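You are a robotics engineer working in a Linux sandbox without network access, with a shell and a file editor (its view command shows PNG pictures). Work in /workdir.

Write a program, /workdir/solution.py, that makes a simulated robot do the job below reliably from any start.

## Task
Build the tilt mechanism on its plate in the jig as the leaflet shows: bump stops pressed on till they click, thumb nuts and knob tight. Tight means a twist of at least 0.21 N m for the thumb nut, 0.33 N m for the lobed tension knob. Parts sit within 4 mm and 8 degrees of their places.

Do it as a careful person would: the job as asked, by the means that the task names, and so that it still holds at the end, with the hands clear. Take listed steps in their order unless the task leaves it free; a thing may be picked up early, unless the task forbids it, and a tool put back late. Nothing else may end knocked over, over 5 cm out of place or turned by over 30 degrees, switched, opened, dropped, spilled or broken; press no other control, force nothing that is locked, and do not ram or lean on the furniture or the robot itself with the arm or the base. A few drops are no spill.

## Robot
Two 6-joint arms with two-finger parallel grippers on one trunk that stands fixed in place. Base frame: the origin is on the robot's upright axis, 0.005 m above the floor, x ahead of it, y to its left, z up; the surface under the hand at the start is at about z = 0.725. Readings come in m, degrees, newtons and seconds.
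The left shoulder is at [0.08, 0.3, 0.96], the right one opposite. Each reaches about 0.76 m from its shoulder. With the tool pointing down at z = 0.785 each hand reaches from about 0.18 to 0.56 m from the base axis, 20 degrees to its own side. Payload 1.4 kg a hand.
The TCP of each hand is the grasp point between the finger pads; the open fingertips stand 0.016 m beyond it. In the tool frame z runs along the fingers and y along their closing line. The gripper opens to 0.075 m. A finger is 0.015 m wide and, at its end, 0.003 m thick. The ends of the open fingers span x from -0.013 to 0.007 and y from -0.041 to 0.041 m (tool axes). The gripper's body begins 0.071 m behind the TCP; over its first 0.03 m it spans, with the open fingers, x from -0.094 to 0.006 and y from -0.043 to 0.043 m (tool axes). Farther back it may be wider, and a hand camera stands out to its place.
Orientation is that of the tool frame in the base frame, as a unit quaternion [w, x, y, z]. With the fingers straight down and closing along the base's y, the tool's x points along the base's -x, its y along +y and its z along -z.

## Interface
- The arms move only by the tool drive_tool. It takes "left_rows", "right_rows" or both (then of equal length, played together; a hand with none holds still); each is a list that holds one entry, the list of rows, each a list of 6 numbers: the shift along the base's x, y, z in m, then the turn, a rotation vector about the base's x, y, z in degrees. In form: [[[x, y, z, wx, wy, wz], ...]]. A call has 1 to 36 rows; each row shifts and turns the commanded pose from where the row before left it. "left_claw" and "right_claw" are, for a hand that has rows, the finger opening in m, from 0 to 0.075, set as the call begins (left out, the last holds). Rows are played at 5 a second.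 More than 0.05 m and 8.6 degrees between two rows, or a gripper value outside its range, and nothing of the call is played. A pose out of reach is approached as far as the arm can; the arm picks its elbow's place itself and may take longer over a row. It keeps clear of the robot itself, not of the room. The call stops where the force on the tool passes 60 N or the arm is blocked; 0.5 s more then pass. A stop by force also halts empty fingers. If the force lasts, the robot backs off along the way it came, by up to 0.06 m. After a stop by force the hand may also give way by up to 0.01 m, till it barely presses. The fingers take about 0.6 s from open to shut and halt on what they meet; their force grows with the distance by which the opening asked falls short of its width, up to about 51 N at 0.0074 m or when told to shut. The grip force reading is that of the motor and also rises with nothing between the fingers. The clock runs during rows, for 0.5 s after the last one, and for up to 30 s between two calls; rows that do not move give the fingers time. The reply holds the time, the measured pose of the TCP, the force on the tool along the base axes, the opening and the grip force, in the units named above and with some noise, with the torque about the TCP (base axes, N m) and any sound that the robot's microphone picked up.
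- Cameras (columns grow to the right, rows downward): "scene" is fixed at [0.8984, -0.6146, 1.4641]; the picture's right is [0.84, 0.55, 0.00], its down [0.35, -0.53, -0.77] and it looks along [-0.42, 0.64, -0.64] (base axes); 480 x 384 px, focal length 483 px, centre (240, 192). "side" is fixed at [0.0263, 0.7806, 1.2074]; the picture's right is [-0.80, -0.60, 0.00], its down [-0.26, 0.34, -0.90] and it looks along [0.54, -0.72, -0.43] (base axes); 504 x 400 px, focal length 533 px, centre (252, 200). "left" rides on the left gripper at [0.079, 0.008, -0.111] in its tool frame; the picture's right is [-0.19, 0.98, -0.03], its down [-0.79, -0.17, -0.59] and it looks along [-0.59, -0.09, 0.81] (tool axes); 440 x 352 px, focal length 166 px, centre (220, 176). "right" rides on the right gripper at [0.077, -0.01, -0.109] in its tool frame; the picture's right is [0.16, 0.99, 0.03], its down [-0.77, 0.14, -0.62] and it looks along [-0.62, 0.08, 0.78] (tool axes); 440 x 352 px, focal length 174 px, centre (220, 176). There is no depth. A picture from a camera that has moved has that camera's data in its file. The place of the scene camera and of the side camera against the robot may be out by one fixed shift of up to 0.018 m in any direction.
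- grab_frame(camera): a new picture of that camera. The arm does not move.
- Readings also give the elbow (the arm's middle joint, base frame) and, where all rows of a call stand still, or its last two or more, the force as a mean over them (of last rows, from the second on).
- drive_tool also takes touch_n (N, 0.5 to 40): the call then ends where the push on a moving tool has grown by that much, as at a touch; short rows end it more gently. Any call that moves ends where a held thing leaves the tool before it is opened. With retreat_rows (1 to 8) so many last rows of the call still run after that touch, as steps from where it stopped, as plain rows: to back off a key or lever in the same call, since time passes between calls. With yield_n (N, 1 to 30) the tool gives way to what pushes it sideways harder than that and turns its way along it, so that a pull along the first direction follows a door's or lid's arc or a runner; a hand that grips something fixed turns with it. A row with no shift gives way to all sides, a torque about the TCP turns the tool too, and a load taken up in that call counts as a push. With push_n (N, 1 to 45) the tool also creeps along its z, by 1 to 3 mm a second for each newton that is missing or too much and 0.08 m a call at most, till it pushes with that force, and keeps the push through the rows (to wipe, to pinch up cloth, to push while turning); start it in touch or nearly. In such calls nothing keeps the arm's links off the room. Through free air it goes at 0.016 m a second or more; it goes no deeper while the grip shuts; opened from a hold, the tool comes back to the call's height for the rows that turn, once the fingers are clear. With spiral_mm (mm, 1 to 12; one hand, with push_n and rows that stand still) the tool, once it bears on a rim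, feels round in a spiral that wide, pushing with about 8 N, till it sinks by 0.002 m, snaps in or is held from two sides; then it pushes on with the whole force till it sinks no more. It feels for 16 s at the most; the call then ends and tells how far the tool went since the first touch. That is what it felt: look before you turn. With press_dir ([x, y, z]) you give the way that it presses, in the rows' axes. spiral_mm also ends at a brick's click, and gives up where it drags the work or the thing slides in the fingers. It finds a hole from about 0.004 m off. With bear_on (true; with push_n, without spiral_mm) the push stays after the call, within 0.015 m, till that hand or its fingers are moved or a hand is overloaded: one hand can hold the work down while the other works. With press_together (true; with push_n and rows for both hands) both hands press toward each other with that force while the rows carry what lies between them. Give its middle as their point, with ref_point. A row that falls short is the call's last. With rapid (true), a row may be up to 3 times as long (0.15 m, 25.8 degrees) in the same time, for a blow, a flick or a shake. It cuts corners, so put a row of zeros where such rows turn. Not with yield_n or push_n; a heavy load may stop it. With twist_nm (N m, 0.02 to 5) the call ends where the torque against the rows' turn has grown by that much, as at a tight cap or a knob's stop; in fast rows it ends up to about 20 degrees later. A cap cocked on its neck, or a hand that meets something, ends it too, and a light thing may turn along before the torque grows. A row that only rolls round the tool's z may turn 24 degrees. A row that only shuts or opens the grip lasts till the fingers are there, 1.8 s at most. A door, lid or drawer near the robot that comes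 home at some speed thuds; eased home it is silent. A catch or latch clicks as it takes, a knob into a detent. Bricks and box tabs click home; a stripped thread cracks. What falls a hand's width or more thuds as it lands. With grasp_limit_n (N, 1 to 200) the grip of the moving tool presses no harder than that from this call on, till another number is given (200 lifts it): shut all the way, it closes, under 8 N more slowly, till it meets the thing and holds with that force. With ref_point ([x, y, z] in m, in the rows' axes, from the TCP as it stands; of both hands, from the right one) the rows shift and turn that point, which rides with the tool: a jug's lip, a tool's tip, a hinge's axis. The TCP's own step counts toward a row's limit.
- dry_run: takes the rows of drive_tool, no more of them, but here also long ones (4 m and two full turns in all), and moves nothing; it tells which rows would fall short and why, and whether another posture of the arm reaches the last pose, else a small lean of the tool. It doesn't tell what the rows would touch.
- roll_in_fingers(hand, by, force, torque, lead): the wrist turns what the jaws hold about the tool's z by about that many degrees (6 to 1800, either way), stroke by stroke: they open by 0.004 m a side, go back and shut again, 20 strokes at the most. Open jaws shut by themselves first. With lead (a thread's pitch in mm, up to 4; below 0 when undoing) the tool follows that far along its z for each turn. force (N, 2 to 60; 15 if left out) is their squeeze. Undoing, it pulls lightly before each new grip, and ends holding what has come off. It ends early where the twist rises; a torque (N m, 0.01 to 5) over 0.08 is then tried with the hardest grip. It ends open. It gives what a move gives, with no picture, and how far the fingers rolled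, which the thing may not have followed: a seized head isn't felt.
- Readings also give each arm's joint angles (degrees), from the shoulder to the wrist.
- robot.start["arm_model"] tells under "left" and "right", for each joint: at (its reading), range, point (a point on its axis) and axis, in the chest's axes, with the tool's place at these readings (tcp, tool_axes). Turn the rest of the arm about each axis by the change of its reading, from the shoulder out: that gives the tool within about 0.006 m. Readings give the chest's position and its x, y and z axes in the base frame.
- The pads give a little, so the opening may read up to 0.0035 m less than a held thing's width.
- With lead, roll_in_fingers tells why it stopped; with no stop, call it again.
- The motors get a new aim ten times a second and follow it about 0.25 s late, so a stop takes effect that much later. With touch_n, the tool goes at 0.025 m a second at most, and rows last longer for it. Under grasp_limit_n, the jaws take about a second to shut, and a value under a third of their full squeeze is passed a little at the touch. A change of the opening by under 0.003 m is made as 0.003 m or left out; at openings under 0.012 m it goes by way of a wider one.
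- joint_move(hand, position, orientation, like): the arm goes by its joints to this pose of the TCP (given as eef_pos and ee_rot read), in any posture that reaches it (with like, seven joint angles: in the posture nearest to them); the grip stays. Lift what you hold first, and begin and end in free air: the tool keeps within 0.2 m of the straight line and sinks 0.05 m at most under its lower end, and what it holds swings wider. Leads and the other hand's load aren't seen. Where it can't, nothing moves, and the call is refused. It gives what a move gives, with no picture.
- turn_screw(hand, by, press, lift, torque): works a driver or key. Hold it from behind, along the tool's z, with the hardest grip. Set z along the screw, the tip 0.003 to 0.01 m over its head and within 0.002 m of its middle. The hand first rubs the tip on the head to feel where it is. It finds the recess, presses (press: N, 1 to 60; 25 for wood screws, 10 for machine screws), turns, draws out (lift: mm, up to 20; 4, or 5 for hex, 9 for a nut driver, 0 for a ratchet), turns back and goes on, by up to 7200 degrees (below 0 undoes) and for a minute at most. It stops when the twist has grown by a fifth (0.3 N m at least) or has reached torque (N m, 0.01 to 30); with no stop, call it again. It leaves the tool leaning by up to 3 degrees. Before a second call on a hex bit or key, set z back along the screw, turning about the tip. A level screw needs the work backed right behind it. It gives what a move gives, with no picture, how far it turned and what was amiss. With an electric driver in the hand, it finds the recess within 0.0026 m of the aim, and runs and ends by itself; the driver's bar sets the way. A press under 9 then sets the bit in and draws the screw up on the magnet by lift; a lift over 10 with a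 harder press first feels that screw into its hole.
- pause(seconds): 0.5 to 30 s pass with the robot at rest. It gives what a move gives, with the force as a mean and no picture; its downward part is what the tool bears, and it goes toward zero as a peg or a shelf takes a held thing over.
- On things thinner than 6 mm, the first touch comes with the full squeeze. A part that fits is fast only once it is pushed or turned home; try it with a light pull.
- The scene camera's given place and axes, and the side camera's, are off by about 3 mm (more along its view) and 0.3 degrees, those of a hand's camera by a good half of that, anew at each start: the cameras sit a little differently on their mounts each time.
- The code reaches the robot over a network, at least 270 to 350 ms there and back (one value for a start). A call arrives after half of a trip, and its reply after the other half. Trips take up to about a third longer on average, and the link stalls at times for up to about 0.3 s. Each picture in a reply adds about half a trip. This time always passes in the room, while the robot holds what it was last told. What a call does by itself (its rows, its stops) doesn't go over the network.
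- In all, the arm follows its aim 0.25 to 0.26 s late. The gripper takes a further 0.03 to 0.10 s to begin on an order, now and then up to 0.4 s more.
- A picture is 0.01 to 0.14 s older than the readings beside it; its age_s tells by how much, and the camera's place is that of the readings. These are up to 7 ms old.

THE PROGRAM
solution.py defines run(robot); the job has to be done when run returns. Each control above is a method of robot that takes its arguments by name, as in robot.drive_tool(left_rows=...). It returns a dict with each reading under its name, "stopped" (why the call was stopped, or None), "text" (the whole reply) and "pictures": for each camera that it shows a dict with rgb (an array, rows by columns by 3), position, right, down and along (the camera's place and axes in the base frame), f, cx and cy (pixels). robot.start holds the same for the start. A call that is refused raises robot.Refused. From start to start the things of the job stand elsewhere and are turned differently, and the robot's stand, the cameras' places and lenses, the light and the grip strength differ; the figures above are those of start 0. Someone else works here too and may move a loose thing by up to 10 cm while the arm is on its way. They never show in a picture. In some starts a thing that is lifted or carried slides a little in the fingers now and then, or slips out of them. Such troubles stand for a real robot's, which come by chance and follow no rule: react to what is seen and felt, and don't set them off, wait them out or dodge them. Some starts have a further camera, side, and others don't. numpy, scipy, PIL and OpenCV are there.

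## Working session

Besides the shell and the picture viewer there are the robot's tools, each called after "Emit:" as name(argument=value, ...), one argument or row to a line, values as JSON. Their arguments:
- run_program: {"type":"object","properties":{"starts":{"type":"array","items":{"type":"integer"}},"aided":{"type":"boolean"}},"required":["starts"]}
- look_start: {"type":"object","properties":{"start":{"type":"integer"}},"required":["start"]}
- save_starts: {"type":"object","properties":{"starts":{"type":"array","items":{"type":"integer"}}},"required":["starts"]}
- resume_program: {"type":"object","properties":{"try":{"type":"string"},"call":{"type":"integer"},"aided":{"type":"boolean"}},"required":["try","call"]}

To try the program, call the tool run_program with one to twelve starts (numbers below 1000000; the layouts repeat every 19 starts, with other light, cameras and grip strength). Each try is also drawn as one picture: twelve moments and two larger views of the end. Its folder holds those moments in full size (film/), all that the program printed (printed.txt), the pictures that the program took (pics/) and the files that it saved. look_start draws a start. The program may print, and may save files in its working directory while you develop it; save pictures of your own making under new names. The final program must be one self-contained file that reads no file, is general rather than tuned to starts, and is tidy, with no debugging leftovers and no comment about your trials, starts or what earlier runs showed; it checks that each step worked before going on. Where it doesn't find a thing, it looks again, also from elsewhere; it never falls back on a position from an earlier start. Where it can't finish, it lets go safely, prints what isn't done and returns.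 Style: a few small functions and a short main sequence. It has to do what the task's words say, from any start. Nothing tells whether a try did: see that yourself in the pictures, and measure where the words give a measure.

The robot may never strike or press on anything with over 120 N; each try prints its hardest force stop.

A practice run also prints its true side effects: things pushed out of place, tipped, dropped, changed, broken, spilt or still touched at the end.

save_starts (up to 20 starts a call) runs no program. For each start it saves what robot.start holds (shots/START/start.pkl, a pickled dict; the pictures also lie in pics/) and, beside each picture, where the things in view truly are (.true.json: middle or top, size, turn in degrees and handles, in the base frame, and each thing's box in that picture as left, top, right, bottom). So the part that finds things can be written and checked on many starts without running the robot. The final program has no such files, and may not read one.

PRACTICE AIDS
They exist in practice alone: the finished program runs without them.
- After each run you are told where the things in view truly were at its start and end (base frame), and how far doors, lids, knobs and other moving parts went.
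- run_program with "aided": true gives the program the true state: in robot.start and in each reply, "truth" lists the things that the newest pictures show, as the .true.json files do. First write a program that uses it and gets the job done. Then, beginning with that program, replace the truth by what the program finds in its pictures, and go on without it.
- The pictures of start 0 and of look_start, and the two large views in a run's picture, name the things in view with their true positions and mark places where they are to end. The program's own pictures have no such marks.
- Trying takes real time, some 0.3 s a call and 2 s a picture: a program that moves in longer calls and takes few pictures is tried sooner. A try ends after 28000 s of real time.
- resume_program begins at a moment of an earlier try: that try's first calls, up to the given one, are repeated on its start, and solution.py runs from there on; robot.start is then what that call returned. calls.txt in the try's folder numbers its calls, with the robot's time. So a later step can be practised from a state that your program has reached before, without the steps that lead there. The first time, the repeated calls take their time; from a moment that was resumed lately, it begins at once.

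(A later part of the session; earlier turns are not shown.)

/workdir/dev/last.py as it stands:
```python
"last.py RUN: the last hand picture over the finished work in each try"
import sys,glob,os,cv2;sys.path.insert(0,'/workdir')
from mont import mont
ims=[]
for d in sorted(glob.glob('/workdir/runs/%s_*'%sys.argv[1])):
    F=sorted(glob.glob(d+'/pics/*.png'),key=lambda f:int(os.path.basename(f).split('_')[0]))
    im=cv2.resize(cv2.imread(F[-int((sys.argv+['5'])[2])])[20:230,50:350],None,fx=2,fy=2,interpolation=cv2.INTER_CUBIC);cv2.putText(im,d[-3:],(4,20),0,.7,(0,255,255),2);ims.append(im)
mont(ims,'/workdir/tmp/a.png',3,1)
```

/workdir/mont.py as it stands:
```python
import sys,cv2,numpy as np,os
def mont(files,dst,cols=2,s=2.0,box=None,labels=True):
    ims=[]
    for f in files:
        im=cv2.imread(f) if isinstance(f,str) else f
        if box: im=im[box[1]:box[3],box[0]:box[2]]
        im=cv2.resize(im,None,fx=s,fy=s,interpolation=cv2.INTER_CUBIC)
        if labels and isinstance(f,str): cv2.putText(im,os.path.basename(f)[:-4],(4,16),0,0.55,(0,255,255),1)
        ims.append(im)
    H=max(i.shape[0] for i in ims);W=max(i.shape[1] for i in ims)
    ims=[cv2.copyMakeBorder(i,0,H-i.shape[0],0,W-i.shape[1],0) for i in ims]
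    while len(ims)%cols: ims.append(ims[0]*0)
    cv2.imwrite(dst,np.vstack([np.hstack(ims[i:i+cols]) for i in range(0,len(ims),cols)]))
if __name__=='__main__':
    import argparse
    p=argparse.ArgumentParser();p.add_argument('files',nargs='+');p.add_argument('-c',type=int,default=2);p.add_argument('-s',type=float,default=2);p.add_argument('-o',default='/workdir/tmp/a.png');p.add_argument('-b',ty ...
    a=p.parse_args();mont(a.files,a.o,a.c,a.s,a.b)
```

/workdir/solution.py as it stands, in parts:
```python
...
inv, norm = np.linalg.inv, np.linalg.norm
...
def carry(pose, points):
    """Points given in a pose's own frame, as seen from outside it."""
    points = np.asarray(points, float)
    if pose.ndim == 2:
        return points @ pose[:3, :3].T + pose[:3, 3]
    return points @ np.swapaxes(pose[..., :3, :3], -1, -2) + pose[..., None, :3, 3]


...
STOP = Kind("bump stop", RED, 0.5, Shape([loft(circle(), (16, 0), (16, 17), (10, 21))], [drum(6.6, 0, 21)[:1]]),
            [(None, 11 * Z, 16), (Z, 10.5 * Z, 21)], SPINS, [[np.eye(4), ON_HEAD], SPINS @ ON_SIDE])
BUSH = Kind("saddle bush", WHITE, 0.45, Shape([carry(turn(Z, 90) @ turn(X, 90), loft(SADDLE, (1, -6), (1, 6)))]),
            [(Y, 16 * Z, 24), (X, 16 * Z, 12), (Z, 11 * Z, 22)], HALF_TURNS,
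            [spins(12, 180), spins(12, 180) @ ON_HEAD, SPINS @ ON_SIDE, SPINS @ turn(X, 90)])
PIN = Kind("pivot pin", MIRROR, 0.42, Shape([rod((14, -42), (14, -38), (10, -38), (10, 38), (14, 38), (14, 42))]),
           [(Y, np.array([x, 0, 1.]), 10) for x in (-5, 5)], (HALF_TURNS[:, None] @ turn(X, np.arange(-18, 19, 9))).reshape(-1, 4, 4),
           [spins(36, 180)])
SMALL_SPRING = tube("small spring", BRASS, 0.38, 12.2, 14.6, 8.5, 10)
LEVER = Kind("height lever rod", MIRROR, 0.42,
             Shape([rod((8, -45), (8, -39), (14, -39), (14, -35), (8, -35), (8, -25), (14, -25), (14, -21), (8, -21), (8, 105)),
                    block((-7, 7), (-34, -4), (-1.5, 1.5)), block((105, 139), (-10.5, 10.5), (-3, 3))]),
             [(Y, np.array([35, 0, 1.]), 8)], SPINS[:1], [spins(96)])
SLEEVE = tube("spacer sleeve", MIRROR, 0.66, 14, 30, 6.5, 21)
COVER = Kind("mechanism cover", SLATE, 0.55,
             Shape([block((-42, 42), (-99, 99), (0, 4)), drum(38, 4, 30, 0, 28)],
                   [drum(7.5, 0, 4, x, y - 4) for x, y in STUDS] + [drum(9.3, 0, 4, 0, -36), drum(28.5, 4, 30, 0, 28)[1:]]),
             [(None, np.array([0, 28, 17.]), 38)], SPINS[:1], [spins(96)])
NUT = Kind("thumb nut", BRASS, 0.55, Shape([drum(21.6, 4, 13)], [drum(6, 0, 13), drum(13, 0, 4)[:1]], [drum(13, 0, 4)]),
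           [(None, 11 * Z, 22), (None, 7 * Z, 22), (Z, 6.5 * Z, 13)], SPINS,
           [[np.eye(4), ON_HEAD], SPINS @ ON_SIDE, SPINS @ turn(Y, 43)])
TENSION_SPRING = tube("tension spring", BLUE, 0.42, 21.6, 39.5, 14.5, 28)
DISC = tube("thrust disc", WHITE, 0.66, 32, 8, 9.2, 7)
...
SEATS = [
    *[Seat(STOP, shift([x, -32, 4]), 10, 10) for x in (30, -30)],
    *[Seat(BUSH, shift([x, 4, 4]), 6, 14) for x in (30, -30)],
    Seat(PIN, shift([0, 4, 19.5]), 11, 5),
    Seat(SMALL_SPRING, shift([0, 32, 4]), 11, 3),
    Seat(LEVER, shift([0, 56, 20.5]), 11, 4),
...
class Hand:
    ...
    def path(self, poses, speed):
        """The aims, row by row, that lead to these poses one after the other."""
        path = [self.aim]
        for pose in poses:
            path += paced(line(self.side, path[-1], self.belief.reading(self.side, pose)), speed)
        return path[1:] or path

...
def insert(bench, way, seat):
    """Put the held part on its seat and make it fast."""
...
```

Emit:
run_program(
  starts=[130,131,132,133,134,135,136,137,138,139],
)

```text
start 130: the program ran to its end; ended at 3223 s after 1256 calls; force stops 0; side effects: none; picture: runs/036_start130/film.png
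truly, at the start (base frame, m): saddle bush middle [0.652, 0.227, 0.749], turned -58.0 degrees; saddle bush middle [0.372, -0.066, 0.733], turned -107.0 degrees; pivot pin middle [0.474, 0.178, 0.756], turned -90.0 degrees; small spring middle [0.553, 0.143, 0.745], turned 47.0 degrees; height lever rod middle [0.537, 0.233, 0.756], turned -90.0 degrees; spacer sleeve middle [0.615, 0.135, 0.752], turned -15.0 degrees; spacer sleeve middle [0.401, 0.033, 0.752], turned -104.0 degrees; spacer sleeve middle [0.675, -0.196, 0.752], turned 38.0 degrees; spacer sleeve middle [0.704, -0.099, 0.733], turned -134.0 degrees; mechanism cover middle [0.523, -0.338, 0.764], turned 97.0 degrees; tension spring middle [0.659, -0.239, 0.757], turned 142.0 degrees; thrust disc middle [0.596, -0.32, 0.748], turned -90.0 degrees; bump stop middle [0.428, 0.053, 0.746], turned 118.0 degrees; bump stop middle [0.447, 0.14, 0.746], turned 171.0 degrees; thumb nut middle [0.385, -0.235, 0.733], turned 45.0 degrees; thumb nut middle [0.404, -0.292, 0.744], turned 157.0 degrees
truly, at the end (base frame, m): saddle bush middle [0.518, -0.092, 0.752], turned -91.0 degrees; saddle bush middle [0.462, -0.092, 0.752], turned -91.0 degrees; pivot pin middle [0.489, -0.092, 0.756], turned -90.0 degrees; small spring middle [0.49, -0.066, 0.749], turned 113.0 degrees; height lever rod middle [0.537, -0.054, 0.758], turned -91.0 degrees; spacer sleeve middle [0.465, -0.013, 0.756], turned -147.0 degrees; spacer sleeve middle [0.515, -0.171, 0.756], turned -75.0 degrees; spacer sleeve middle [0.463, -0.171, 0.756], turned 40.0 degrees; spacer sleeve middle [0.518, -0.014, 0.756], turned -16.0 degrees; mechanism cover middle [0.49, -0.091, 0.784], turned -91.0 degrees; tension spring middle [0.49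, -0.125, 0.793], turned -11.0 degrees; thrust disc middle [0.49, -0.125, 0.815], turned -164.0 degrees; bump stop middle [0.518, -0.126, 0.752], turned 165.0 degrees; bump stop middle [0.462, -0.125, 0.752], turned -169.0 degrees; thumb nut middle [0.518, -0.013, 0.78], turned 73.0 degrees; thumb nut middle [0.465, -0.012, 0.78], turned -50.0 degrees
Trying anew: the spacer sleeve lies otherwise than thought.
Trying anew: the spacer sleeve lies otherwise than thought.

start 131: the program ran to its end; ended at 2792 s after 1146 calls; force stops 0; side effects: none; picture: runs/036_start131/film.png
truly, at the start (base frame, m): saddle bush middle [0.383, 0.07, 0.741], turned -154.0 degrees; saddle bush middle [0.428, 0.167, 0.753], turned -155.0 degrees; pivot pin middle [0.481, 0.198, 0.76], turned 87.0 degrees; small spring middle [0.645, 0.136, 0.749], turned 121.0 degrees; height lever rod middle [0.549, 0.25, 0.76], turned -93.0 degrees; spacer sleeve middle [0.668, 0.155, 0.757], turned -129.0 degrees; spacer sleeve middle [0.437, 0.081, 0.757], turned -40.0 degrees; spacer sleeve middle [0.615, -0.076, 0.757], turned 25.0 degrees; spacer sleeve middle [0.663, -0.068, 0.757], turned 179.0 degrees; mechanism cover middle [0.487, -0.357, 0.768], turned 126.0 degrees; tension spring middle [0.579, -0.275, 0.761], turned -48.0 degrees; thrust disc middle [0.58, -0.318, 0.752], turned -93.0 degrees; bump stop middle [0.561, 0.171, 0.75], turned -89.0 degrees; bump stop middle [0.672, 0.241, 0.75], turned 118.0 degrees; thumb nut middle [0.648, -0.358, 0.748], turned -17.0 degrees; thumb nut middle [0.369, -0.146, 0.737], turned 75.0 degrees
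truly, at the end (base frame, m): saddle bush middle [0.518, -0.087, 0.757], turned -93.0 degrees; saddle bush middle [0.46, -0.084, 0.757], turned -93.0 degrees; pivot pin middle [0.489, -0.085, 0.76], turned 87.0 degrees; small spring middle [0.49, -0.058, 0.753], turned -71.0 degrees; height lever rod middle [0.538, -0.048, 0.762], turned -93.0 degrees; spacer sleeve middle [0.52, -0.006, 0.76], turned -116.0 degrees; spacer sleeve middle [0.466, -0.003, 0.76], turned -129.0 degrees; spacer sleeve middle [0.458, -0.164, 0.76], turned 11.0 degrees; spacer sleeve middle [0.512, -0.167, 0.76], turned 137.0 degrees; mechanism cover middle [0.489, -0.085, 0.789], turned -93.0 degrees; tension spring middle [0.488, -0.12, 0.798], turned 156.0 degrees; thrust disc middle [0.488, -0.119, 0.821], turned 86.0 degrees; bump stop middle [0.458, -0.118, 0.756], turned 6.0 degrees; bump stop middle [0.516, -0.121, 0.756], turned -27.0 degrees; thumb nut middle [0.512, -0.167, 0.785], turned 107.0 degrees; thumb nut middle [0.52, -0.006, 0.785], turned -72.0 degrees

start 132: the program ran to its end; ended at 3653 s after 1512 calls; force stops 0; side effects: none; picture: runs/036_start132/film.png
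truly, at the start (base frame, m): saddle bush middle [0.348, 0.047, 0.749], turned 173.0 degrees; saddle bush middle [0.376, -0.141, 0.76], turned -137.0 degrees; pivot pin middle [0.457, 0.231, 0.768], turned -91.0 degrees; small spring middle [0.642, 0.178, 0.756], turned -108.0 degrees; height lever rod middle [0.525, 0.287, 0.768], turned -91.0 degrees; spacer sleeve middle [0.491, 0.081, 0.764], turned -58.0 degrees; spacer sleeve middle [0.52, 0.217, 0.764], turned 172.0 degrees; spacer sleeve middle [0.674, -0.108, 0.752], turned 31.0 degrees; spacer sleeve middle [0.596, 0.045, 0.764], turned -102.0 degrees; mechanism cover middle [0.476, -0.308, 0.776], turned 66.0 degrees; tension spring middle [0.63, -0.068, 0.769], turned 4.0 degrees; thrust disc middle [0.574, -0.294, 0.759], turned -91.0 degrees; bump stop middle [0.61, 0.191, 0.757], turned 97.0 degrees; bump stop middle [0.387, 0.132, 0.757], turned -128.0 degrees; thumb nut middle [0.356, -0.192, 0.744], turned -154.0 degrees; thumb nut middle [0.393, -0.25, 0.755], turned -161.0 degrees
truly, at the end (base frame, m): saddle bush middle [0.44, -0.048, 0.764], turned -91.0 degrees; saddle bush middle [0.499, -0.05, 0.764], turned -91.0 degrees; pivot pin middle [0.469, -0.049, 0.768], turned -91.0 degrees; small spring middle [0.47, -0.022, 0.76], turned -161.0 degrees; height lever rod middle [0.52, -0.011, 0.77], turned -92.0 degrees; spacer sleeve middle [0.44, -0.131, 0.768], turned -81.0 degrees; spacer sleeve middle [0.444, 0.034, 0.768], turned -52.0 degrees; spacer sleeve middle [0.5, 0.033, 0.768], turned -31.0 degrees; spacer sleeve middle [0.495, -0.132, 0.768], turned 81.0 degrees; mechanism cover middle [0.469, -0.05, 0.797], turned -92.0 degrees; tension spring middle [0.468, -0.083,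 0.806], turned -64.0 degrees; thrust disc middle [0.469, -0.085, 0.83], turned -119.0 degrees; bump stop middle [0.439, -0.084, 0.763], turned 71.0 degrees; bump stop middle [0.498, -0.085, 0.763], turned 121.0 degrees; thumb nut middle [0.499, 0.033, 0.793], turned 25.0 degrees; thumb nut middle [0.444, 0.034, 0.793], turned -64.0 degrees
Trying anew: the right hand did not get through.
Trying anew: the bump stop is not where it was.
Trying anew: the left hand did not get through.
Trying anew: the thumb nut lies otherwise than thought.

start 133: the program ran to its end; ended at 2917 s after 1217 calls; force stops 0; side effects: none; picture: runs/036_start133/film.png
truly, at the start (base frame, m): saddle bush middle [0.399, 0.291, 0.736], turned 85.0 degrees; saddle bush middle [0.613, 0.298, 0.748], turned 118.0 degrees; pivot pin middle [0.484, 0.367, 0.756], turned -86.0 degrees; small spring middle [0.414, 0.116, 0.733], turned 56.0 degrees; height lever rod middle [0.547, 0.428, 0.756], turned -86.0 degrees; spacer sleeve middle [0.539, 0.275, 0.752], turned 7.0 degrees; spacer sleeve middle [0.512, 0.227, 0.752], turned 34.0 degrees; spacer sleeve middle [0.614, 0.24, 0.752], turned 105.0 degrees; spacer sleeve middle [0.662, 0.148, 0.752], turned 53.0 degrees; mechanism cover middle [0.562, -0.205, 0.764], turned 79.0 degrees; tension spring middle [0.713, -0.093, 0.757], turned 16.0 degrees; thrust disc middle [0.65, -0.146, 0.747], turned -86.0 degrees; bump stop middle [0.483, 0.219, 0.745], turned -158.0 degrees; bump stop middle [0.431, 0.075, 0.745], turned -131.0 degrees; thumb nut middle [0.43, -0.153, 0.732], turned -49.0 degrees; thumb nut middle [0.444, -0.073, 0.744], turned 139.0 degrees
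truly, at the end (base frame, m): saddle bush middle [0.479, 0.084, 0.752], turned 91.0 degrees; saddle bush middle [0.539, 0.086, 0.752], turned 91.0 degrees; pivot pin middle [0.508, 0.085, 0.756], turned -88.0 degrees; small spring middle [0.509, 0.113, 0.748], turned 157.0 degrees; height lever rod middle [0.556, 0.125, 0.758], turned -89.0 degrees; spacer sleeve middle [0.48, 0.167, 0.756], turned -66.0 degrees; spacer sleeve middle [0.483, 0.001, 0.756], turned -149.0 degrees; spacer sleeve middle [0.539, 0.002, 0.756], turned -94.0 degrees; spacer sleeve middle [0.536, 0.168, 0.756], turned -77.0 degrees; mechanism cover middle [0.509, 0.085, 0.785], turned -89.0 degrees; tension spring middle [0.51, 0.049, 0.794], turned -136.0 degrees; thrust disc middle [0.511, 0.049, 0.818], turned 121.0 degrees; bump stop middle [0.481, 0.049, 0.752], turned -106.0 degrees; bump stop middle [0.54, 0.05, 0.752], turned -121.0 degrees; thumb nut middle [0.48, 0.167, 0.781], turned -94.0 degrees; thumb nut middle [0.535, 0.168, 0.781], turned 163.0 degrees
Trying anew: the bump stop is not where it was.

start 134: the program ran to its end; ended at 3015 s after 1227 calls; force stops 0; side effects: none; picture: runs/036_start134/film.png
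truly, at the start (base frame, m): saddle bush middle [0.549, 0.166, 0.752], turned 137.0 degrees; saddle bush middle [0.423, 0.182, 0.752], turned -71.0 degrees; pivot pin middle [0.481, 0.292, 0.759], turned 94.0 degrees; height lever rod middle [0.541, 0.35, 0.759], turned -86.0 degrees; spacer sleeve middle [0.492, 0.203, 0.756], turned -3.0 degrees; spacer sleeve middle [0.5, 0.159, 0.756], turned -175.0 degrees; spacer sleeve middle [0.692, 0.024, 0.756], turned -56.0 degrees; spacer sleeve middle [0.704, -0.084, 0.756], turned -104.0 degrees; mechanism cover middle [0.552, -0.248, 0.767], turned 92.0 degrees; tension spring middle [0.649, 0.051, 0.76], turned -95.0 degrees; thrust disc middle [0.635, -0.196, 0.751], turned -86.0 degrees; bump stop middle [0.647, 0.311, 0.749], turned -69.0 degrees; bump stop middle [0.54, 0.266, 0.749], turned -106.0 degrees; thumb nut middle [0.438, -0.177, 0.748], turned 10.0 degrees; thumb nut middle [0.46, -0.147, 0.748], turned 126.0 degrees; thumb nut middle [0.427, -0.318, 0.74], turned 103.0 degrees
truly, at the end (base frame, m): saddle bush middle [0.535, 0.023, 0.756], turned 92.0 degrees; saddle bush middle [0.479, 0.022, 0.756], turned 92.0 degrees; pivot pin middle [0.508, 0.022, 0.759], turned 92.0 degrees; height lever rod middle [0.553, 0.061, 0.761], turned -89.0 degrees; spacer sleeve middle [0.532, 0.102, 0.759], turned 19.0 degrees; spacer sleeve middle [0.48, 0.1, 0.759], turned -2.0 degrees; spacer sleeve middle [0.535, -0.056, 0.759], turned 26.0 degrees; spacer sleeve middle [0.482, -0.057, 0.759], turned 53.0 degrees; mechanism cover middle [0.507, 0.023, 0.787], turned -89.0 degrees; tension spring middle [0.508, -0.011, 0.796], turned -34.0 degrees; thrust disc middle [0.509, -0.011, 0.818], turned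 -120.0 degrees; bump stop middle [0.536, -0.011, 0.755], turned 120.0 degrees; bump stop middle [0.48, -0.012, 0.755], turned 27.0 degrees; thumb nut middle [0.479, 0.1, 0.783], turned -22.0 degrees; thumb nut middle [0.532, 0.102, 0.783], turned -40.0 degrees; thumb nut middle [0.483, -0.057, 0.783], turned -58.0 degrees

start 135: the program ran to its end; ended at 3156 s after 1248 calls; force stops 0; side effects: none; picture: runs/036_start135/film.png
truly, at the start (base frame, m): saddle bush middle [0.415, -0.102, 0.761], turned -108.0 degrees; saddle bush middle [0.594, 0.381, 0.761], turned 106.0 degrees; pivot pin middle [0.441, 0.361, 0.769], turned 95.0 degrees; small spring middle [0.491, 0.25, 0.758], turned -90.0 degrees; height lever rod middle [0.502, 0.424, 0.769], turned -85.0 degrees; spacer sleeve middle [0.642, 0.345, 0.765], turned 101.0 degrees; spacer sleeve middle [0.436, 0.218, 0.765], turned -143.0 degrees; spacer sleeve middle [0.621, 0.255, 0.765], turned 67.0 degrees; spacer sleeve middle [0.639, 0.066, 0.765], turned -145.0 degrees; mechanism cover middle [0.527, -0.216, 0.777], turned 89.0 degrees; tension spring middle [0.645, 0.002, 0.77], turned -180.0 degrees; thrust disc middle [0.617, -0.152, 0.76], turned -85.0 degrees; bump stop middle [0.398, 0.038, 0.758], turned 127.0 degrees; bump stop middle [0.441, 0.271, 0.758], turned 36.0 degrees; thumb nut middle [0.625, -0.244, 0.757], turned -23.0 degrees; thumb nut middle [0.396, -0.154, 0.745], turned 55.0 degrees
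truly, at the end (base frame, m): saddle bush middle [0.511, 0.077, 0.765], turned -86.0 degrees; saddle bush middle [0.452, 0.073, 0.765], turned 93.0 degrees; pivot pin middle [0.483, 0.075, 0.769], turned 94.0 degrees; small spring middle [0.48, 0.104, 0.762], turned -63.0 degrees; height lever rod middle [0.527, 0.119, 0.771], turned -86.0 degrees; spacer sleeve middle [0.504, 0.161, 0.769], turned -119.0 degrees; spacer sleeve middle [0.515, -0.006, 0.769], turned -141.0 degrees; spacer sleeve middle [0.449, 0.157, 0.769], turned -110.0 degrees; spacer sleeve middle [0.459, -0.01, 0.769], turned -132.0 degrees; mechanism cover middle [0.482, 0.076, 0.799], turned -87.0 degrees; tension spring middle [0.483, 0.041, 0.808], turned -153.0 degrees; thrust disc middle [0.485, 0.04, 0.831], turned 124.0 degrees; bump stop middle [0.514, 0.042, 0.765], turned -134.0 degrees; bump stop middle [0.454, 0.038, 0.765], turned -129.0 degrees; thumb nut middle [0.515, -0.006, 0.794], turned -76.0 degrees; thumb nut middle [0.504, 0.161, 0.794], turned 106.0 degrees
Trying anew: the tension knob lies otherwise than thought.

start 136: the program ran to its end; ended at 3092 s after 1178 calls; force stops 0; side effects: none; picture: runs/036_start136/film.png
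truly, at the start (base frame, m): saddle bush middle [0.481, 0.227, 0.746], turned -160.0 degrees; saddle bush middle [0.403, 0.153, 0.746], turned 166.0 degrees; pivot pin middle [0.481, 0.326, 0.753], turned 88.0 degrees; small spring middle [0.683, 0.346, 0.742], turned -148.0 degrees; height lever rod middle [0.549, 0.381, 0.753], turned -92.0 degrees; spacer sleeve middle [0.672, 0.288, 0.749], turned 96.0 degrees; spacer sleeve middle [0.553, 0.236, 0.749], turned 38.0 degrees; spacer sleeve middle [0.638, 0.173, 0.749], turned -69.0 degrees; spacer sleeve middle [0.634, 0.082, 0.749], turned -102.0 degrees; mechanism cover middle [0.508, -0.223, 0.761], turned 88.0 degrees; tension spring middle [0.67, -0.126, 0.754], turned 106.0 degrees; thrust disc middle [0.594, -0.196, 0.745], turned -92.0 degrees; bump stop middle [0.378, 0.197, 0.733], turned -169.0 degrees; bump stop middle [0.422, 0.261, 0.743], turned 134.0 degrees; thumb nut middle [0.4, 0.004, 0.741], turned 102.0 degrees; thumb nut middle [0.38, -0.127, 0.729], turned -12.0 degrees
truly, at the end (base frame, m): saddle bush middle [0.462, 0.037, 0.749], turned -92.0 degrees; saddle bush middle [0.52, 0.035, 0.749], turned -92.0 degrees; pivot pin middle [0.492, 0.036, 0.753], turned 88.0 degrees; small spring middle [0.493, 0.063, 0.746], turned 7.0 degrees; height lever rod middle [0.541, 0.074, 0.755], turned -92.0 degrees; spacer sleeve middle [0.522, 0.117, 0.753], turned 107.0 degrees; spacer sleeve middle [0.467, 0.119, 0.753], turned -40.0 degrees; spacer sleeve middle [0.516, -0.047, 0.753], turned 53.0 degrees; spacer sleeve middle [0.462, -0.045, 0.753], turned 108.0 degrees; mechanism cover middle [0.492, 0.037, 0.783], turned -92.0 degrees; tension spring middle [0.49, 0.002, 0.791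], turned 153.0 degrees; thrust disc middle [0.49, 0.001, 0.815], turned 104.0 degrees; bump stop middle [0.519, 0.0, 0.749], turned -168.0 degrees; bump stop middle [0.461, 0.002, 0.749], turned 48.0 degrees; thumb nut middle [0.521, 0.117, 0.778], turned 117.0 degrees; thumb nut middle [0.467, 0.119, 0.778], turned -5.0 degrees

start 137: the program ran to its end; ended at 2839 s after 1121 calls; force stops 0; side effects: none; picture: runs/036_start137/film.png
truly, at the start (base frame, m): saddle bush middle [0.427, 0.203, 0.752], turned 29.0 degrees; saddle bush middle [0.403, 0.155, 0.752], turned -93.0 degrees; pivot pin middle [0.471, 0.299, 0.76], turned -90.0 degrees; small spring middle [0.407, 0.086, 0.749], turned 146.0 degrees; height lever rod middle [0.536, 0.356, 0.76], turned -90.0 degrees; spacer sleeve middle [0.377, 0.238, 0.745], turned 29.0 degrees; spacer sleeve middle [0.531, 0.187, 0.756], turned -46.0 degrees; spacer sleeve middle [0.66, 0.183, 0.756], turned 113.0 degrees; spacer sleeve middle [0.621, -0.055, 0.756], turned 167.0 degrees; mechanism cover middle [0.494, -0.239, 0.768], turned 96.0 degrees; tension spring middle [0.646, 0.08, 0.761], turned -90.0 degrees; thrust disc middle [0.598, -0.219, 0.751], turned -90.0 degrees; bump stop middle [0.442, 0.152, 0.749], turned -165.0 degrees; bump stop middle [0.628, 0.268, 0.749], turned 107.0 degrees; thumb nut middle [0.399, -0.161, 0.748], turned 67.0 degrees; thumb nut middle [0.383, -0.027, 0.739], turned -137.0 degrees
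truly, at the end (base frame, m): saddle bush middle [0.458, 0.011, 0.756], turned -91.0 degrees; saddle bush middle [0.516, 0.011, 0.756], turned -91.0 degrees; pivot pin middle [0.487, 0.011, 0.76], turned -90.0 degrees; small spring middle [0.487, 0.039, 0.753], turned -11.0 degrees; height lever rod middle [0.535, 0.05, 0.762], turned -91.0 degrees; spacer sleeve middle [0.459, -0.071, 0.76], turned 176.0 degrees; spacer sleeve middle [0.461, 0.093, 0.76], turned -67.0 degrees; spacer sleeve middle [0.515, 0.093, 0.76], turned 77.0 degrees; spacer sleeve middle [0.513, -0.072, 0.76], turned 179.0 degrees; mechanism cover middle [0.488, 0.012, 0.789], turned -91.0 degrees; tension spring middle [0.487, -0.026, 0.798], turned -11.0 degrees; thrust disc middle [0.487, -0.024, 0.822], turned 118.0 degrees; bump stop middle [0.458, -0.024, 0.756], turned 140.0 degrees; bump stop middle [0.516, -0.024, 0.756], turned -26.0 degrees; thumb nut middle [0.515, 0.093, 0.785], turned 63.0 degrees; thumb nut middle [0.514, -0.071, 0.785], turned 93.0 degrees
Trying anew: the thumb nut lies otherwise than thought.
Trying anew: the thumb nut lies otherwise than thought.

start 138: the program ran to its end; ended at 3266 s after 1320 calls; force stops 0; side effects: none; picture: runs/036_start138/film.png
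truly, at the start (base frame, m): saddle bush middle [0.606, 0.326, 0.753], turned 104.0 degrees; saddle bush middle [0.457, 0.221, 0.753], turned 92.0 degrees; pivot pin middle [0.448, 0.343, 0.76], turned -88.0 degrees; small spring middle [0.403, 0.26, 0.749], turned -111.0 degrees; height lever rod middle [0.513, 0.403, 0.76], turned -88.0 degrees; spacer sleeve middle [0.635, 0.316, 0.756], turned 75.0 degrees; spacer sleeve middle [0.366, 0.153, 0.745], turned 7.0 degrees; spacer sleeve middle [0.656, -0.004, 0.756], turned 110.0 degrees; spacer sleeve middle [0.566, -0.125, 0.756], turned -102.0 degrees; mechanism cover middle [0.497, -0.231, 0.768], turned 124.0 degrees; tension spring middle [0.651, -0.089, 0.761], turned -152.0 degrees; thrust disc middle [0.6, -0.18, 0.752], turned -88.0 degrees; bump stop middle [0.399, 0.214, 0.75], turned 175.0 degrees; bump stop middle [0.392, 0.178, 0.75], turned -133.0 degrees; thumb nut middle [0.387, 0.094, 0.748], turned 57.0 degrees; thumb nut middle [0.37, -0.168, 0.739], turned 88.0 degrees
truly, at the end (base frame, m): saddle bush middle [0.449, 0.049, 0.756], turned 92.0 degrees; saddle bush middle [0.509, 0.052, 0.756], turned 92.0 degrees; pivot pin middle [0.479, 0.05, 0.76], turned -87.0 degrees; small spring middle [0.479, 0.079, 0.753], turned -108.0 degrees; height lever rod middle [0.526, 0.092, 0.763], turned -88.0 degrees; spacer sleeve middle [0.505, 0.134, 0.76], turned -76.0 degrees; spacer sleeve middle [0.454, -0.035, 0.76], turned -75.0 degrees; spacer sleeve middle [0.449, 0.133, 0.76], turned 124.0 degrees; spacer sleeve middle [0.51, -0.033, 0.76], turned -110.0 degrees; mechanism cover middle [0.479, 0.051, 0.79], turned -88.0 degrees; tension spring middle [0.482, 0.013, 0.799], turned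 51.0 degrees; thrust disc middle [0.481, 0.015, 0.823], turned -34.0 degrees; bump stop middle [0.451, 0.013, 0.756], turned 53.0 degrees; bump stop middle [0.51, 0.015, 0.756], turned 97.0 degrees; thumb nut middle [0.505, 0.135, 0.786], turned -147.0 degrees; thumb nut middle [0.449, 0.133, 0.786], turned 106.0 degrees
Trying anew: the tension knob lies otherwise than thought.
Trying anew: the tension knob lies otherwise than thought.
Trying anew: the tension knob lies otherwise than thought.
Trying anew: the tension knob is not where it was.

start 139: the program ran to its end; ended at 2823 s after 1122 calls; force stops 0; side effects: none; picture: runs/036_start139/film.png
truly, at the start (base frame, m): saddle bush middle [0.64, 0.252, 0.758], turned -171.0 degrees; saddle bush middle [0.554, 0.21, 0.758], turned -155.0 degrees; pivot pin middle [0.467, 0.295, 0.766], turned -87.0 degrees; small spring middle [0.414, 0.079, 0.754], turned 49.0 degrees; height lever rod middle [0.53, 0.355, 0.766], turned -87.0 degrees; spacer sleeve middle [0.528, 0.164, 0.762], turned -139.0 degrees; spacer sleeve middle [0.416, 0.215, 0.762], turned -55.0 degrees; spacer sleeve middle [0.621, 0.204, 0.762], turned 35.0 degrees; spacer sleeve middle [0.646, 0.178, 0.762], turned 143.0 degrees; mechanism cover middle [0.525, -0.236, 0.773], turned 95.0 degrees; tension spring middle [0.681, 0.088, 0.767], turned 172.0 degrees; thrust disc middle [0.624, -0.214, 0.757], turned -87.0 degrees; bump stop middle [0.406, 0.16, 0.755], turned 142.0 degrees; bump stop middle [0.666, 0.29, 0.755], turned -163.0 degrees; thumb nut middle [0.444, -0.18, 0.753], turned -3.0 degrees; thumb nut middle [0.418, -0.106, 0.753], turned 141.0 degrees
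truly, at the end (base frame, m): saddle bush middle [0.466, 0.013, 0.762], turned 91.0 degrees; saddle bush middle [0.524, 0.015, 0.762], turned -89.0 degrees; pivot pin middle [0.495, 0.014, 0.766], turned -88.0 degrees; small spring middle [0.494, 0.042, 0.758], turned 71.0 degrees; height lever rod middle [0.543, 0.054, 0.768], turned -89.0 degrees; spacer sleeve middle [0.47, -0.068, 0.766], turned 52.0 degrees; spacer sleeve middle [0.467, 0.095, 0.766], turned 1.0 degrees; spacer sleeve middle [0.522, 0.096, 0.766], turned -117.0 degrees; spacer sleeve middle [0.523, -0.067, 0.766], turned -51.0 degrees; mechanism cover middle [0.496, 0.014, 0.795], turned -89.0 degrees; tension spring middle [0.496, -0.022, 0.803], turned 90.0 degrees; thrust disc middle [0.496, -0.021, 0.827], turned 106.0 degrees; bump stop middle [0.467, -0.021, 0.761], turned 122.0 degrees; bump stop middle [0.525, -0.021, 0.761], turned 44.0 degrees; thumb nut middle [0.467, 0.095, 0.79], turned -60.0 degrees; thumb nut middle [0.521, 0.096, 0.79], turned 26.0 degrees
```

```bash
cd /workdir; cmp solution.py old/solution_036.py && echo same; ls runs/036_start138 runs/036_start138/film; cat runs/036_start13*/printed.txt | sort | uniq -c; python3 dev/last.py 036; cp tmp/a.png tmp/end036.png; head -c 600 runs/036_start138/calls.txt; echo; for s in $(seq 130 139); do echo $s $(grep -o -i -E "thud|crack|snap|left the tool" runs/036_start$s/calls.txt | sort | uniq -c | tr '\n' ' '); done; cat dev/tw
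```

```text
same
runs/036_start138:
calls.txt
film
film.png
pics
printed.txt
solution.py

runs/036_start138/film:
00_0s.png
01_52s.png
02_173s.png
03_281s.png
04_433s.png
05_842s.png
06_1036s.png
07_1421s.png
08_1759s.png
09_2174s.png
10_2982s.png
11_3266s.png
      2 Trying anew: the bump stop is not where it was.
      1 Trying anew: the left hand did not get through.
      1 Trying anew: the right hand did not get through.
      2 Trying anew: the spacer sleeve lies otherwise than thought.
      1 Trying anew: the tension knob is not where it was.
      4 Trying anew: the tension knob lies otherwise than thought.
      3 Trying anew: the thumb nut lies otherwise than thought.
1 2.2 s drive_tool
2 4.3 s drive_tool
3 4.7 s grab_frame
4 8.6 s drive_tool
5 9.0 s grab_frame
6 11.8 s drive_tool
7 12.2 s grab_frame
8 14.4 s drive_tool
9 14.8 s grab_frame
10 17.2 s drive_tool
11 17.6 s grab_frame
12 19.9 s drive_tool
13 20.2 s grab_frame
14 22.8 s drive_tool
15 23.1 s grab_frame
16 27.2 s drive_tool
17 27.5 s grab_frame
18 31.4 s drive_tool
19 31.8 s grab_frame
20 34.4 s drive_tool
21 34.8 s grab_frame
22 37.6 s drive_tool
23 37.9 s grab_frame
24 40.3 s drive_tool
25 40.7 s grab_frame
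26 42.4 s drive_tool
27 42.8 s grab_frame
28 45.8 s drive_tool
29 48.1 s drive_tool
30 48
130
131
132
133
134
135
136
137
138
139
#!/usr/bin/env python3
"tw GLOB [word]: threads: * twist stop, numbers = Tz*100, () = small steps"
import sys,re,glob
for d in sorted(glob.glob('/workdir/runs/'+sys.argv[1])):
    on=False
    for l in open(d+'/log.txt'):
        w=l.replace('[',' ').replace(']',' ').split()
        if len(w)<4: continue
        if '> start_thread' in l and ''.join(sys.argv[2:]) in l: print('\n'+d.split('start')[-1],w[0],w[4][0],w[6],end=': ');on=1
        if not on: continue
        tz=lambda:'%d'%round(100*float(w[w.index('Tz')+1]))
        if on==1 and 'part' in w and w[3][:4] in('star','pres'): print(w[3][0]+w[w.index('part')+3],end=' ')
        if '> tighten' in l: on=2;print('T',end=' ')
        if on==2 and w[3]=='tighten' and w[2]!='>': print(tz()+'*'*('stopped' in l),end=' ')
        if '> feels_tight' in l: on=3;print('(',end='')
        if on==3 and w[3]=='go': print(tz(),end=' ')
        if '< feels_tight' in l: on=2;print(')',end=' ')
        if 'crack' in l: print('CRACK',end=' ')
        if 'FITTED' in l: print('=>',re.sub(' +',' ',l[l.index('seen'):].strip()),end='');on=0
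print()
```

View /workdir/tmp/end036.png

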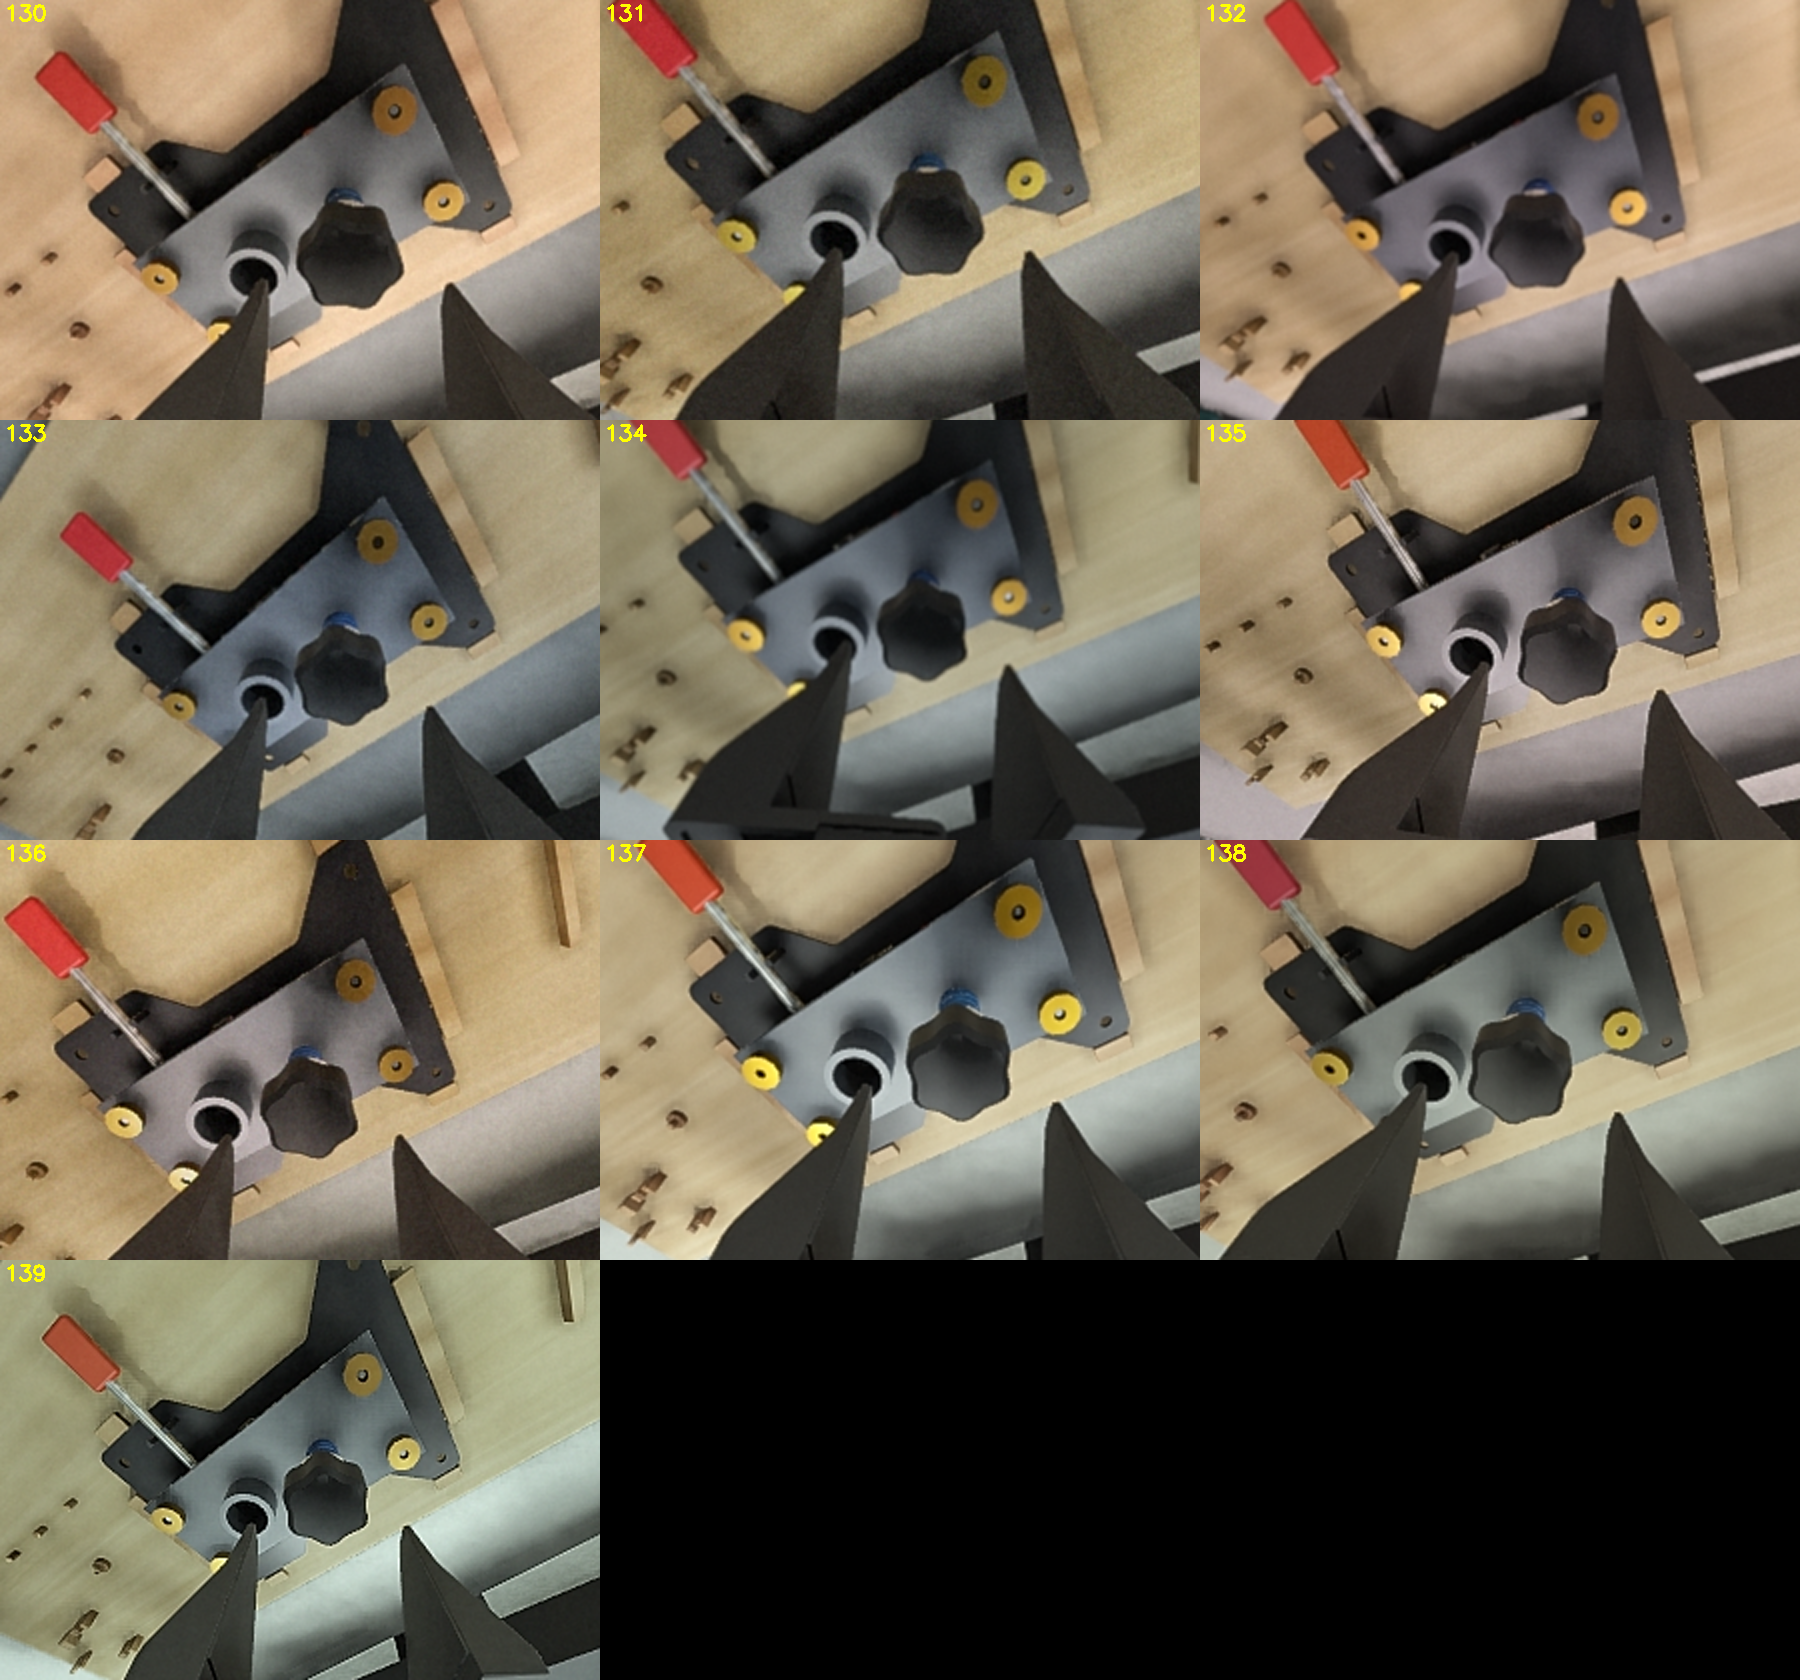

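View /workdir/runs/036_start138/film.png

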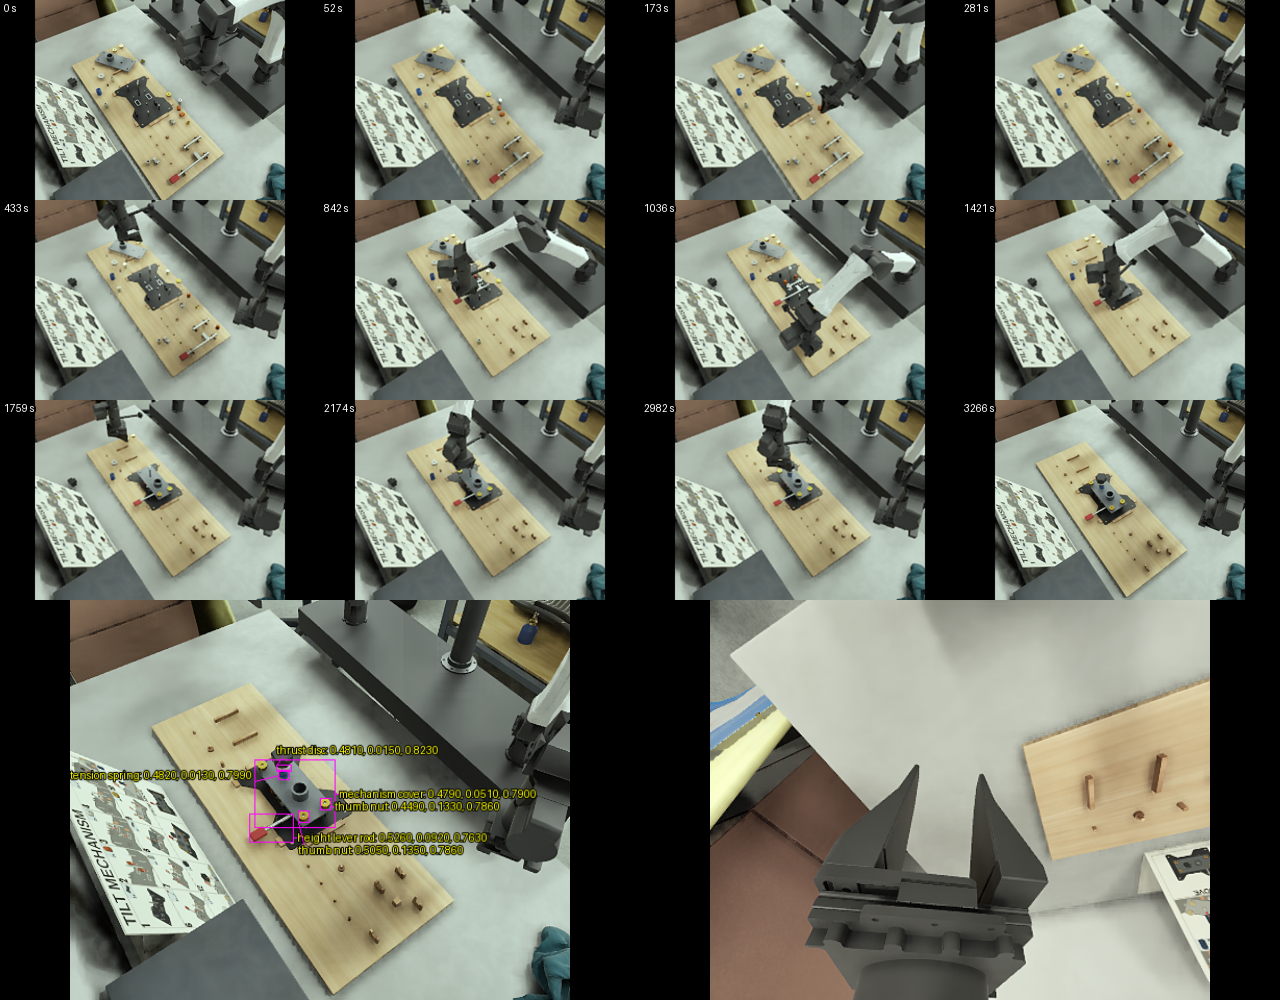

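```bash
cd /workdir && cat > tmp/m36.py <<'EOF'
import sys;sys.path.insert(0,'/workdir/dev')
from data import *
D={130:"b518,-92,752 b462,-92,752 p489,-92,756 s490,-66,749 l537,-54,758 v465,-13,756 v515,-171,756 v463,-171,756 v518,-14,756 c490,-91,784 t490,-125,793 d490,-125,815 o518,-126,752 o462,-125,752 n518,-13,780 n465,-12,780",
131:"b518,-87,757 b460,-84,757 p489,-85,760 s490,-58,753 l538,-48,762 v520,-6,760 v466,-3,760 v458,-164,760 v512,-167,760 c489,-85,789 t488,-120,798 d488,-119,821 o458,-118,756 o516,-121,756 n512,-167,785 n520,-6,785",
132:"b440,-48,764 b499,-50,764 p469,-49,768 s470,-22,760 l520,-11,770 v440,-131,768 v444,34,768 v500,33,768 v495,-132,768 c469,-50,797 t468,-83,806 d469,-85,830 o439,-84,763 o498,-85,763 n499,33,793 n444,34,793",
133:"b479,84,752 b539,86,752 p508,85,756 s509,113,748 l556,125,758 v480,167,756 v483,1,756 v539,2,756 v536,168,756 c509,85,785 t510,49,794 d511,49,818 o481,49,752 o540,50,752 n480,167,781 n535,168,781",
134:"b535,23,756 b479,22,756 p508,22,759 l553,61,761 v532,102,759 v480,100,759 v535,-56,759 v482,-57,759 c507,23,787 t508,-11,796 d509,-11,818 o536,-11,755 o480,-12,755 n479,100,783 n532,102,783 n483,-57,783",
135:"b511,77,765 b452,73,765 p483,75,769 s480,104,762 l527,119,771 v504,161,769 v515,-6,769 v449,157,769 v459,-10,769 c482,76,799 t483,41,808 d485,40,831 o514,42,765 o454,38,765 n515,-6,794 n504,161,794",
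136:"b462,37,749 b520,35,749 p492,36,753 s493,63,746 l541,74,755 v522,117,753 v467,119,753 v516,-47,753 v462,-45,753 c492,37,783 t490,2,791 d490,1,815 o519,0,749 o461,2,749 n521,117,778 n467,119,778",
137:"b458,11,756 b516,11,756 p487,11,760 s487,39,753 l535,50,762 v459,-71,760 v461,93,760 v515,93,760 v513,-72,760 c488,12,789 t487,-26,798 d487,-24,822 o458,-24,756 o516,-24,756 n515,93,785 n514,-71,785",
138:"b449,49,756 b509,52,756 p479,50,760 s479,79,753 l526,92,763 v505,134,760 v454,-35,760 v449,133,760 v510,-33,760 c479,51,790 t482,13,799 d481,15,823 o451,13,756 o510,15,756 n505,135,786 n449,133,786",
139:"b466,13,762 b524,15,762 p495,14,766 s494,42,758 l543,54,768 v470,-68,766 v467,95,766 v522,96,766 v523,-67,766 c496,14,795 t496,-22,803 d496,-21,827 o467,-21,761 o525,-21,761 n467,95,790 n521,96,790"}
K=dict(b=BUSH,p=PIN,s=SMALL_SPRING,l=LEVER,v=SLEEVE,c=COVER,t=TENSION_SPRING,d=DISC,o=STOP,n=NUT)
for i,t in D.items():
    P=[(w[0],np.array(eval(w[1:]),float)) for w in t.split()];S=np.array([p for k,p in P if k=='v']);c=S.mean(0)
    m=(np.sign(S-c)[:,:2]*[28,84])@[1,1j];a=((S-c)[:,:2]@[1,1j]*m.conj()).sum()/(abs(m)**2).sum();E={}
    for k,p in P:
        z=(p-c)[:2]@[1,1j]/a;q=np.array([z.real,z.imag+4,(p-c)[2]/abs(a)+19])
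        E[k]=max(E.get(k,0),abs(a)*min(norm(q-carry(s.pose,s.kind.middle)) for s in SEATS if s.kind is K[k]))
    print(i,' '.join('%s%.1f'%e for e in E.items()))
EOF
python3 tmp/m36.py; cmp solution.py runs/036_start138/solution.py && echo "solution.py is the file that was run"; grep -n -i -E "trial|earlier run|start [0-9]|debug|todo" solution.py
```

```text
130 b0.8 p1.4 s0.7 l2.5 v0.5 c1.3 t1.2 d1.0 o0.7 n1.1
131 b1.0 p0.5 s0.5 l2.2 v0.2 c0.2 t1.2 d1.0 o0.6 n0.6
132 b0.3 p0.9 s0.8 l3.1 v0.6 c1.3 t1.6 d0.6 o0.8 n0.5
133 b1.0 p1.7 s0.9 l0.9 v0.3 c1.0 t0.4 d0.9 o1.0 n0.7
134 b0.9 p0.9 l2.4 v0.7 c0.8 t0.9 d1.3 o0.4 n0.9
135 b0.7 p1.4 s0.9 l1.3 v0.4 c0.6 t1.7 d1.2 o0.6 n0.5
136 b1.0 p0.5 s0.7 l2.1 v0.4 c1.2 t1.3 d0.8 o0.9 n0.9
137 b0.7 p0.5 s1.1 l1.7 v0.6 c1.6 t1.6 d0.7 o0.9 n0.9
138 b1.4 p0.7 s1.5 l1.9 v0.4 c1.3 t1.7 d1.2 o0.7 n0.9
139 b0.9 p0.7 s1.5 l2.5 v0.7 c0.5 t1.2 d0.1 o0.8 n1.0
solution.py is the file that was run
```

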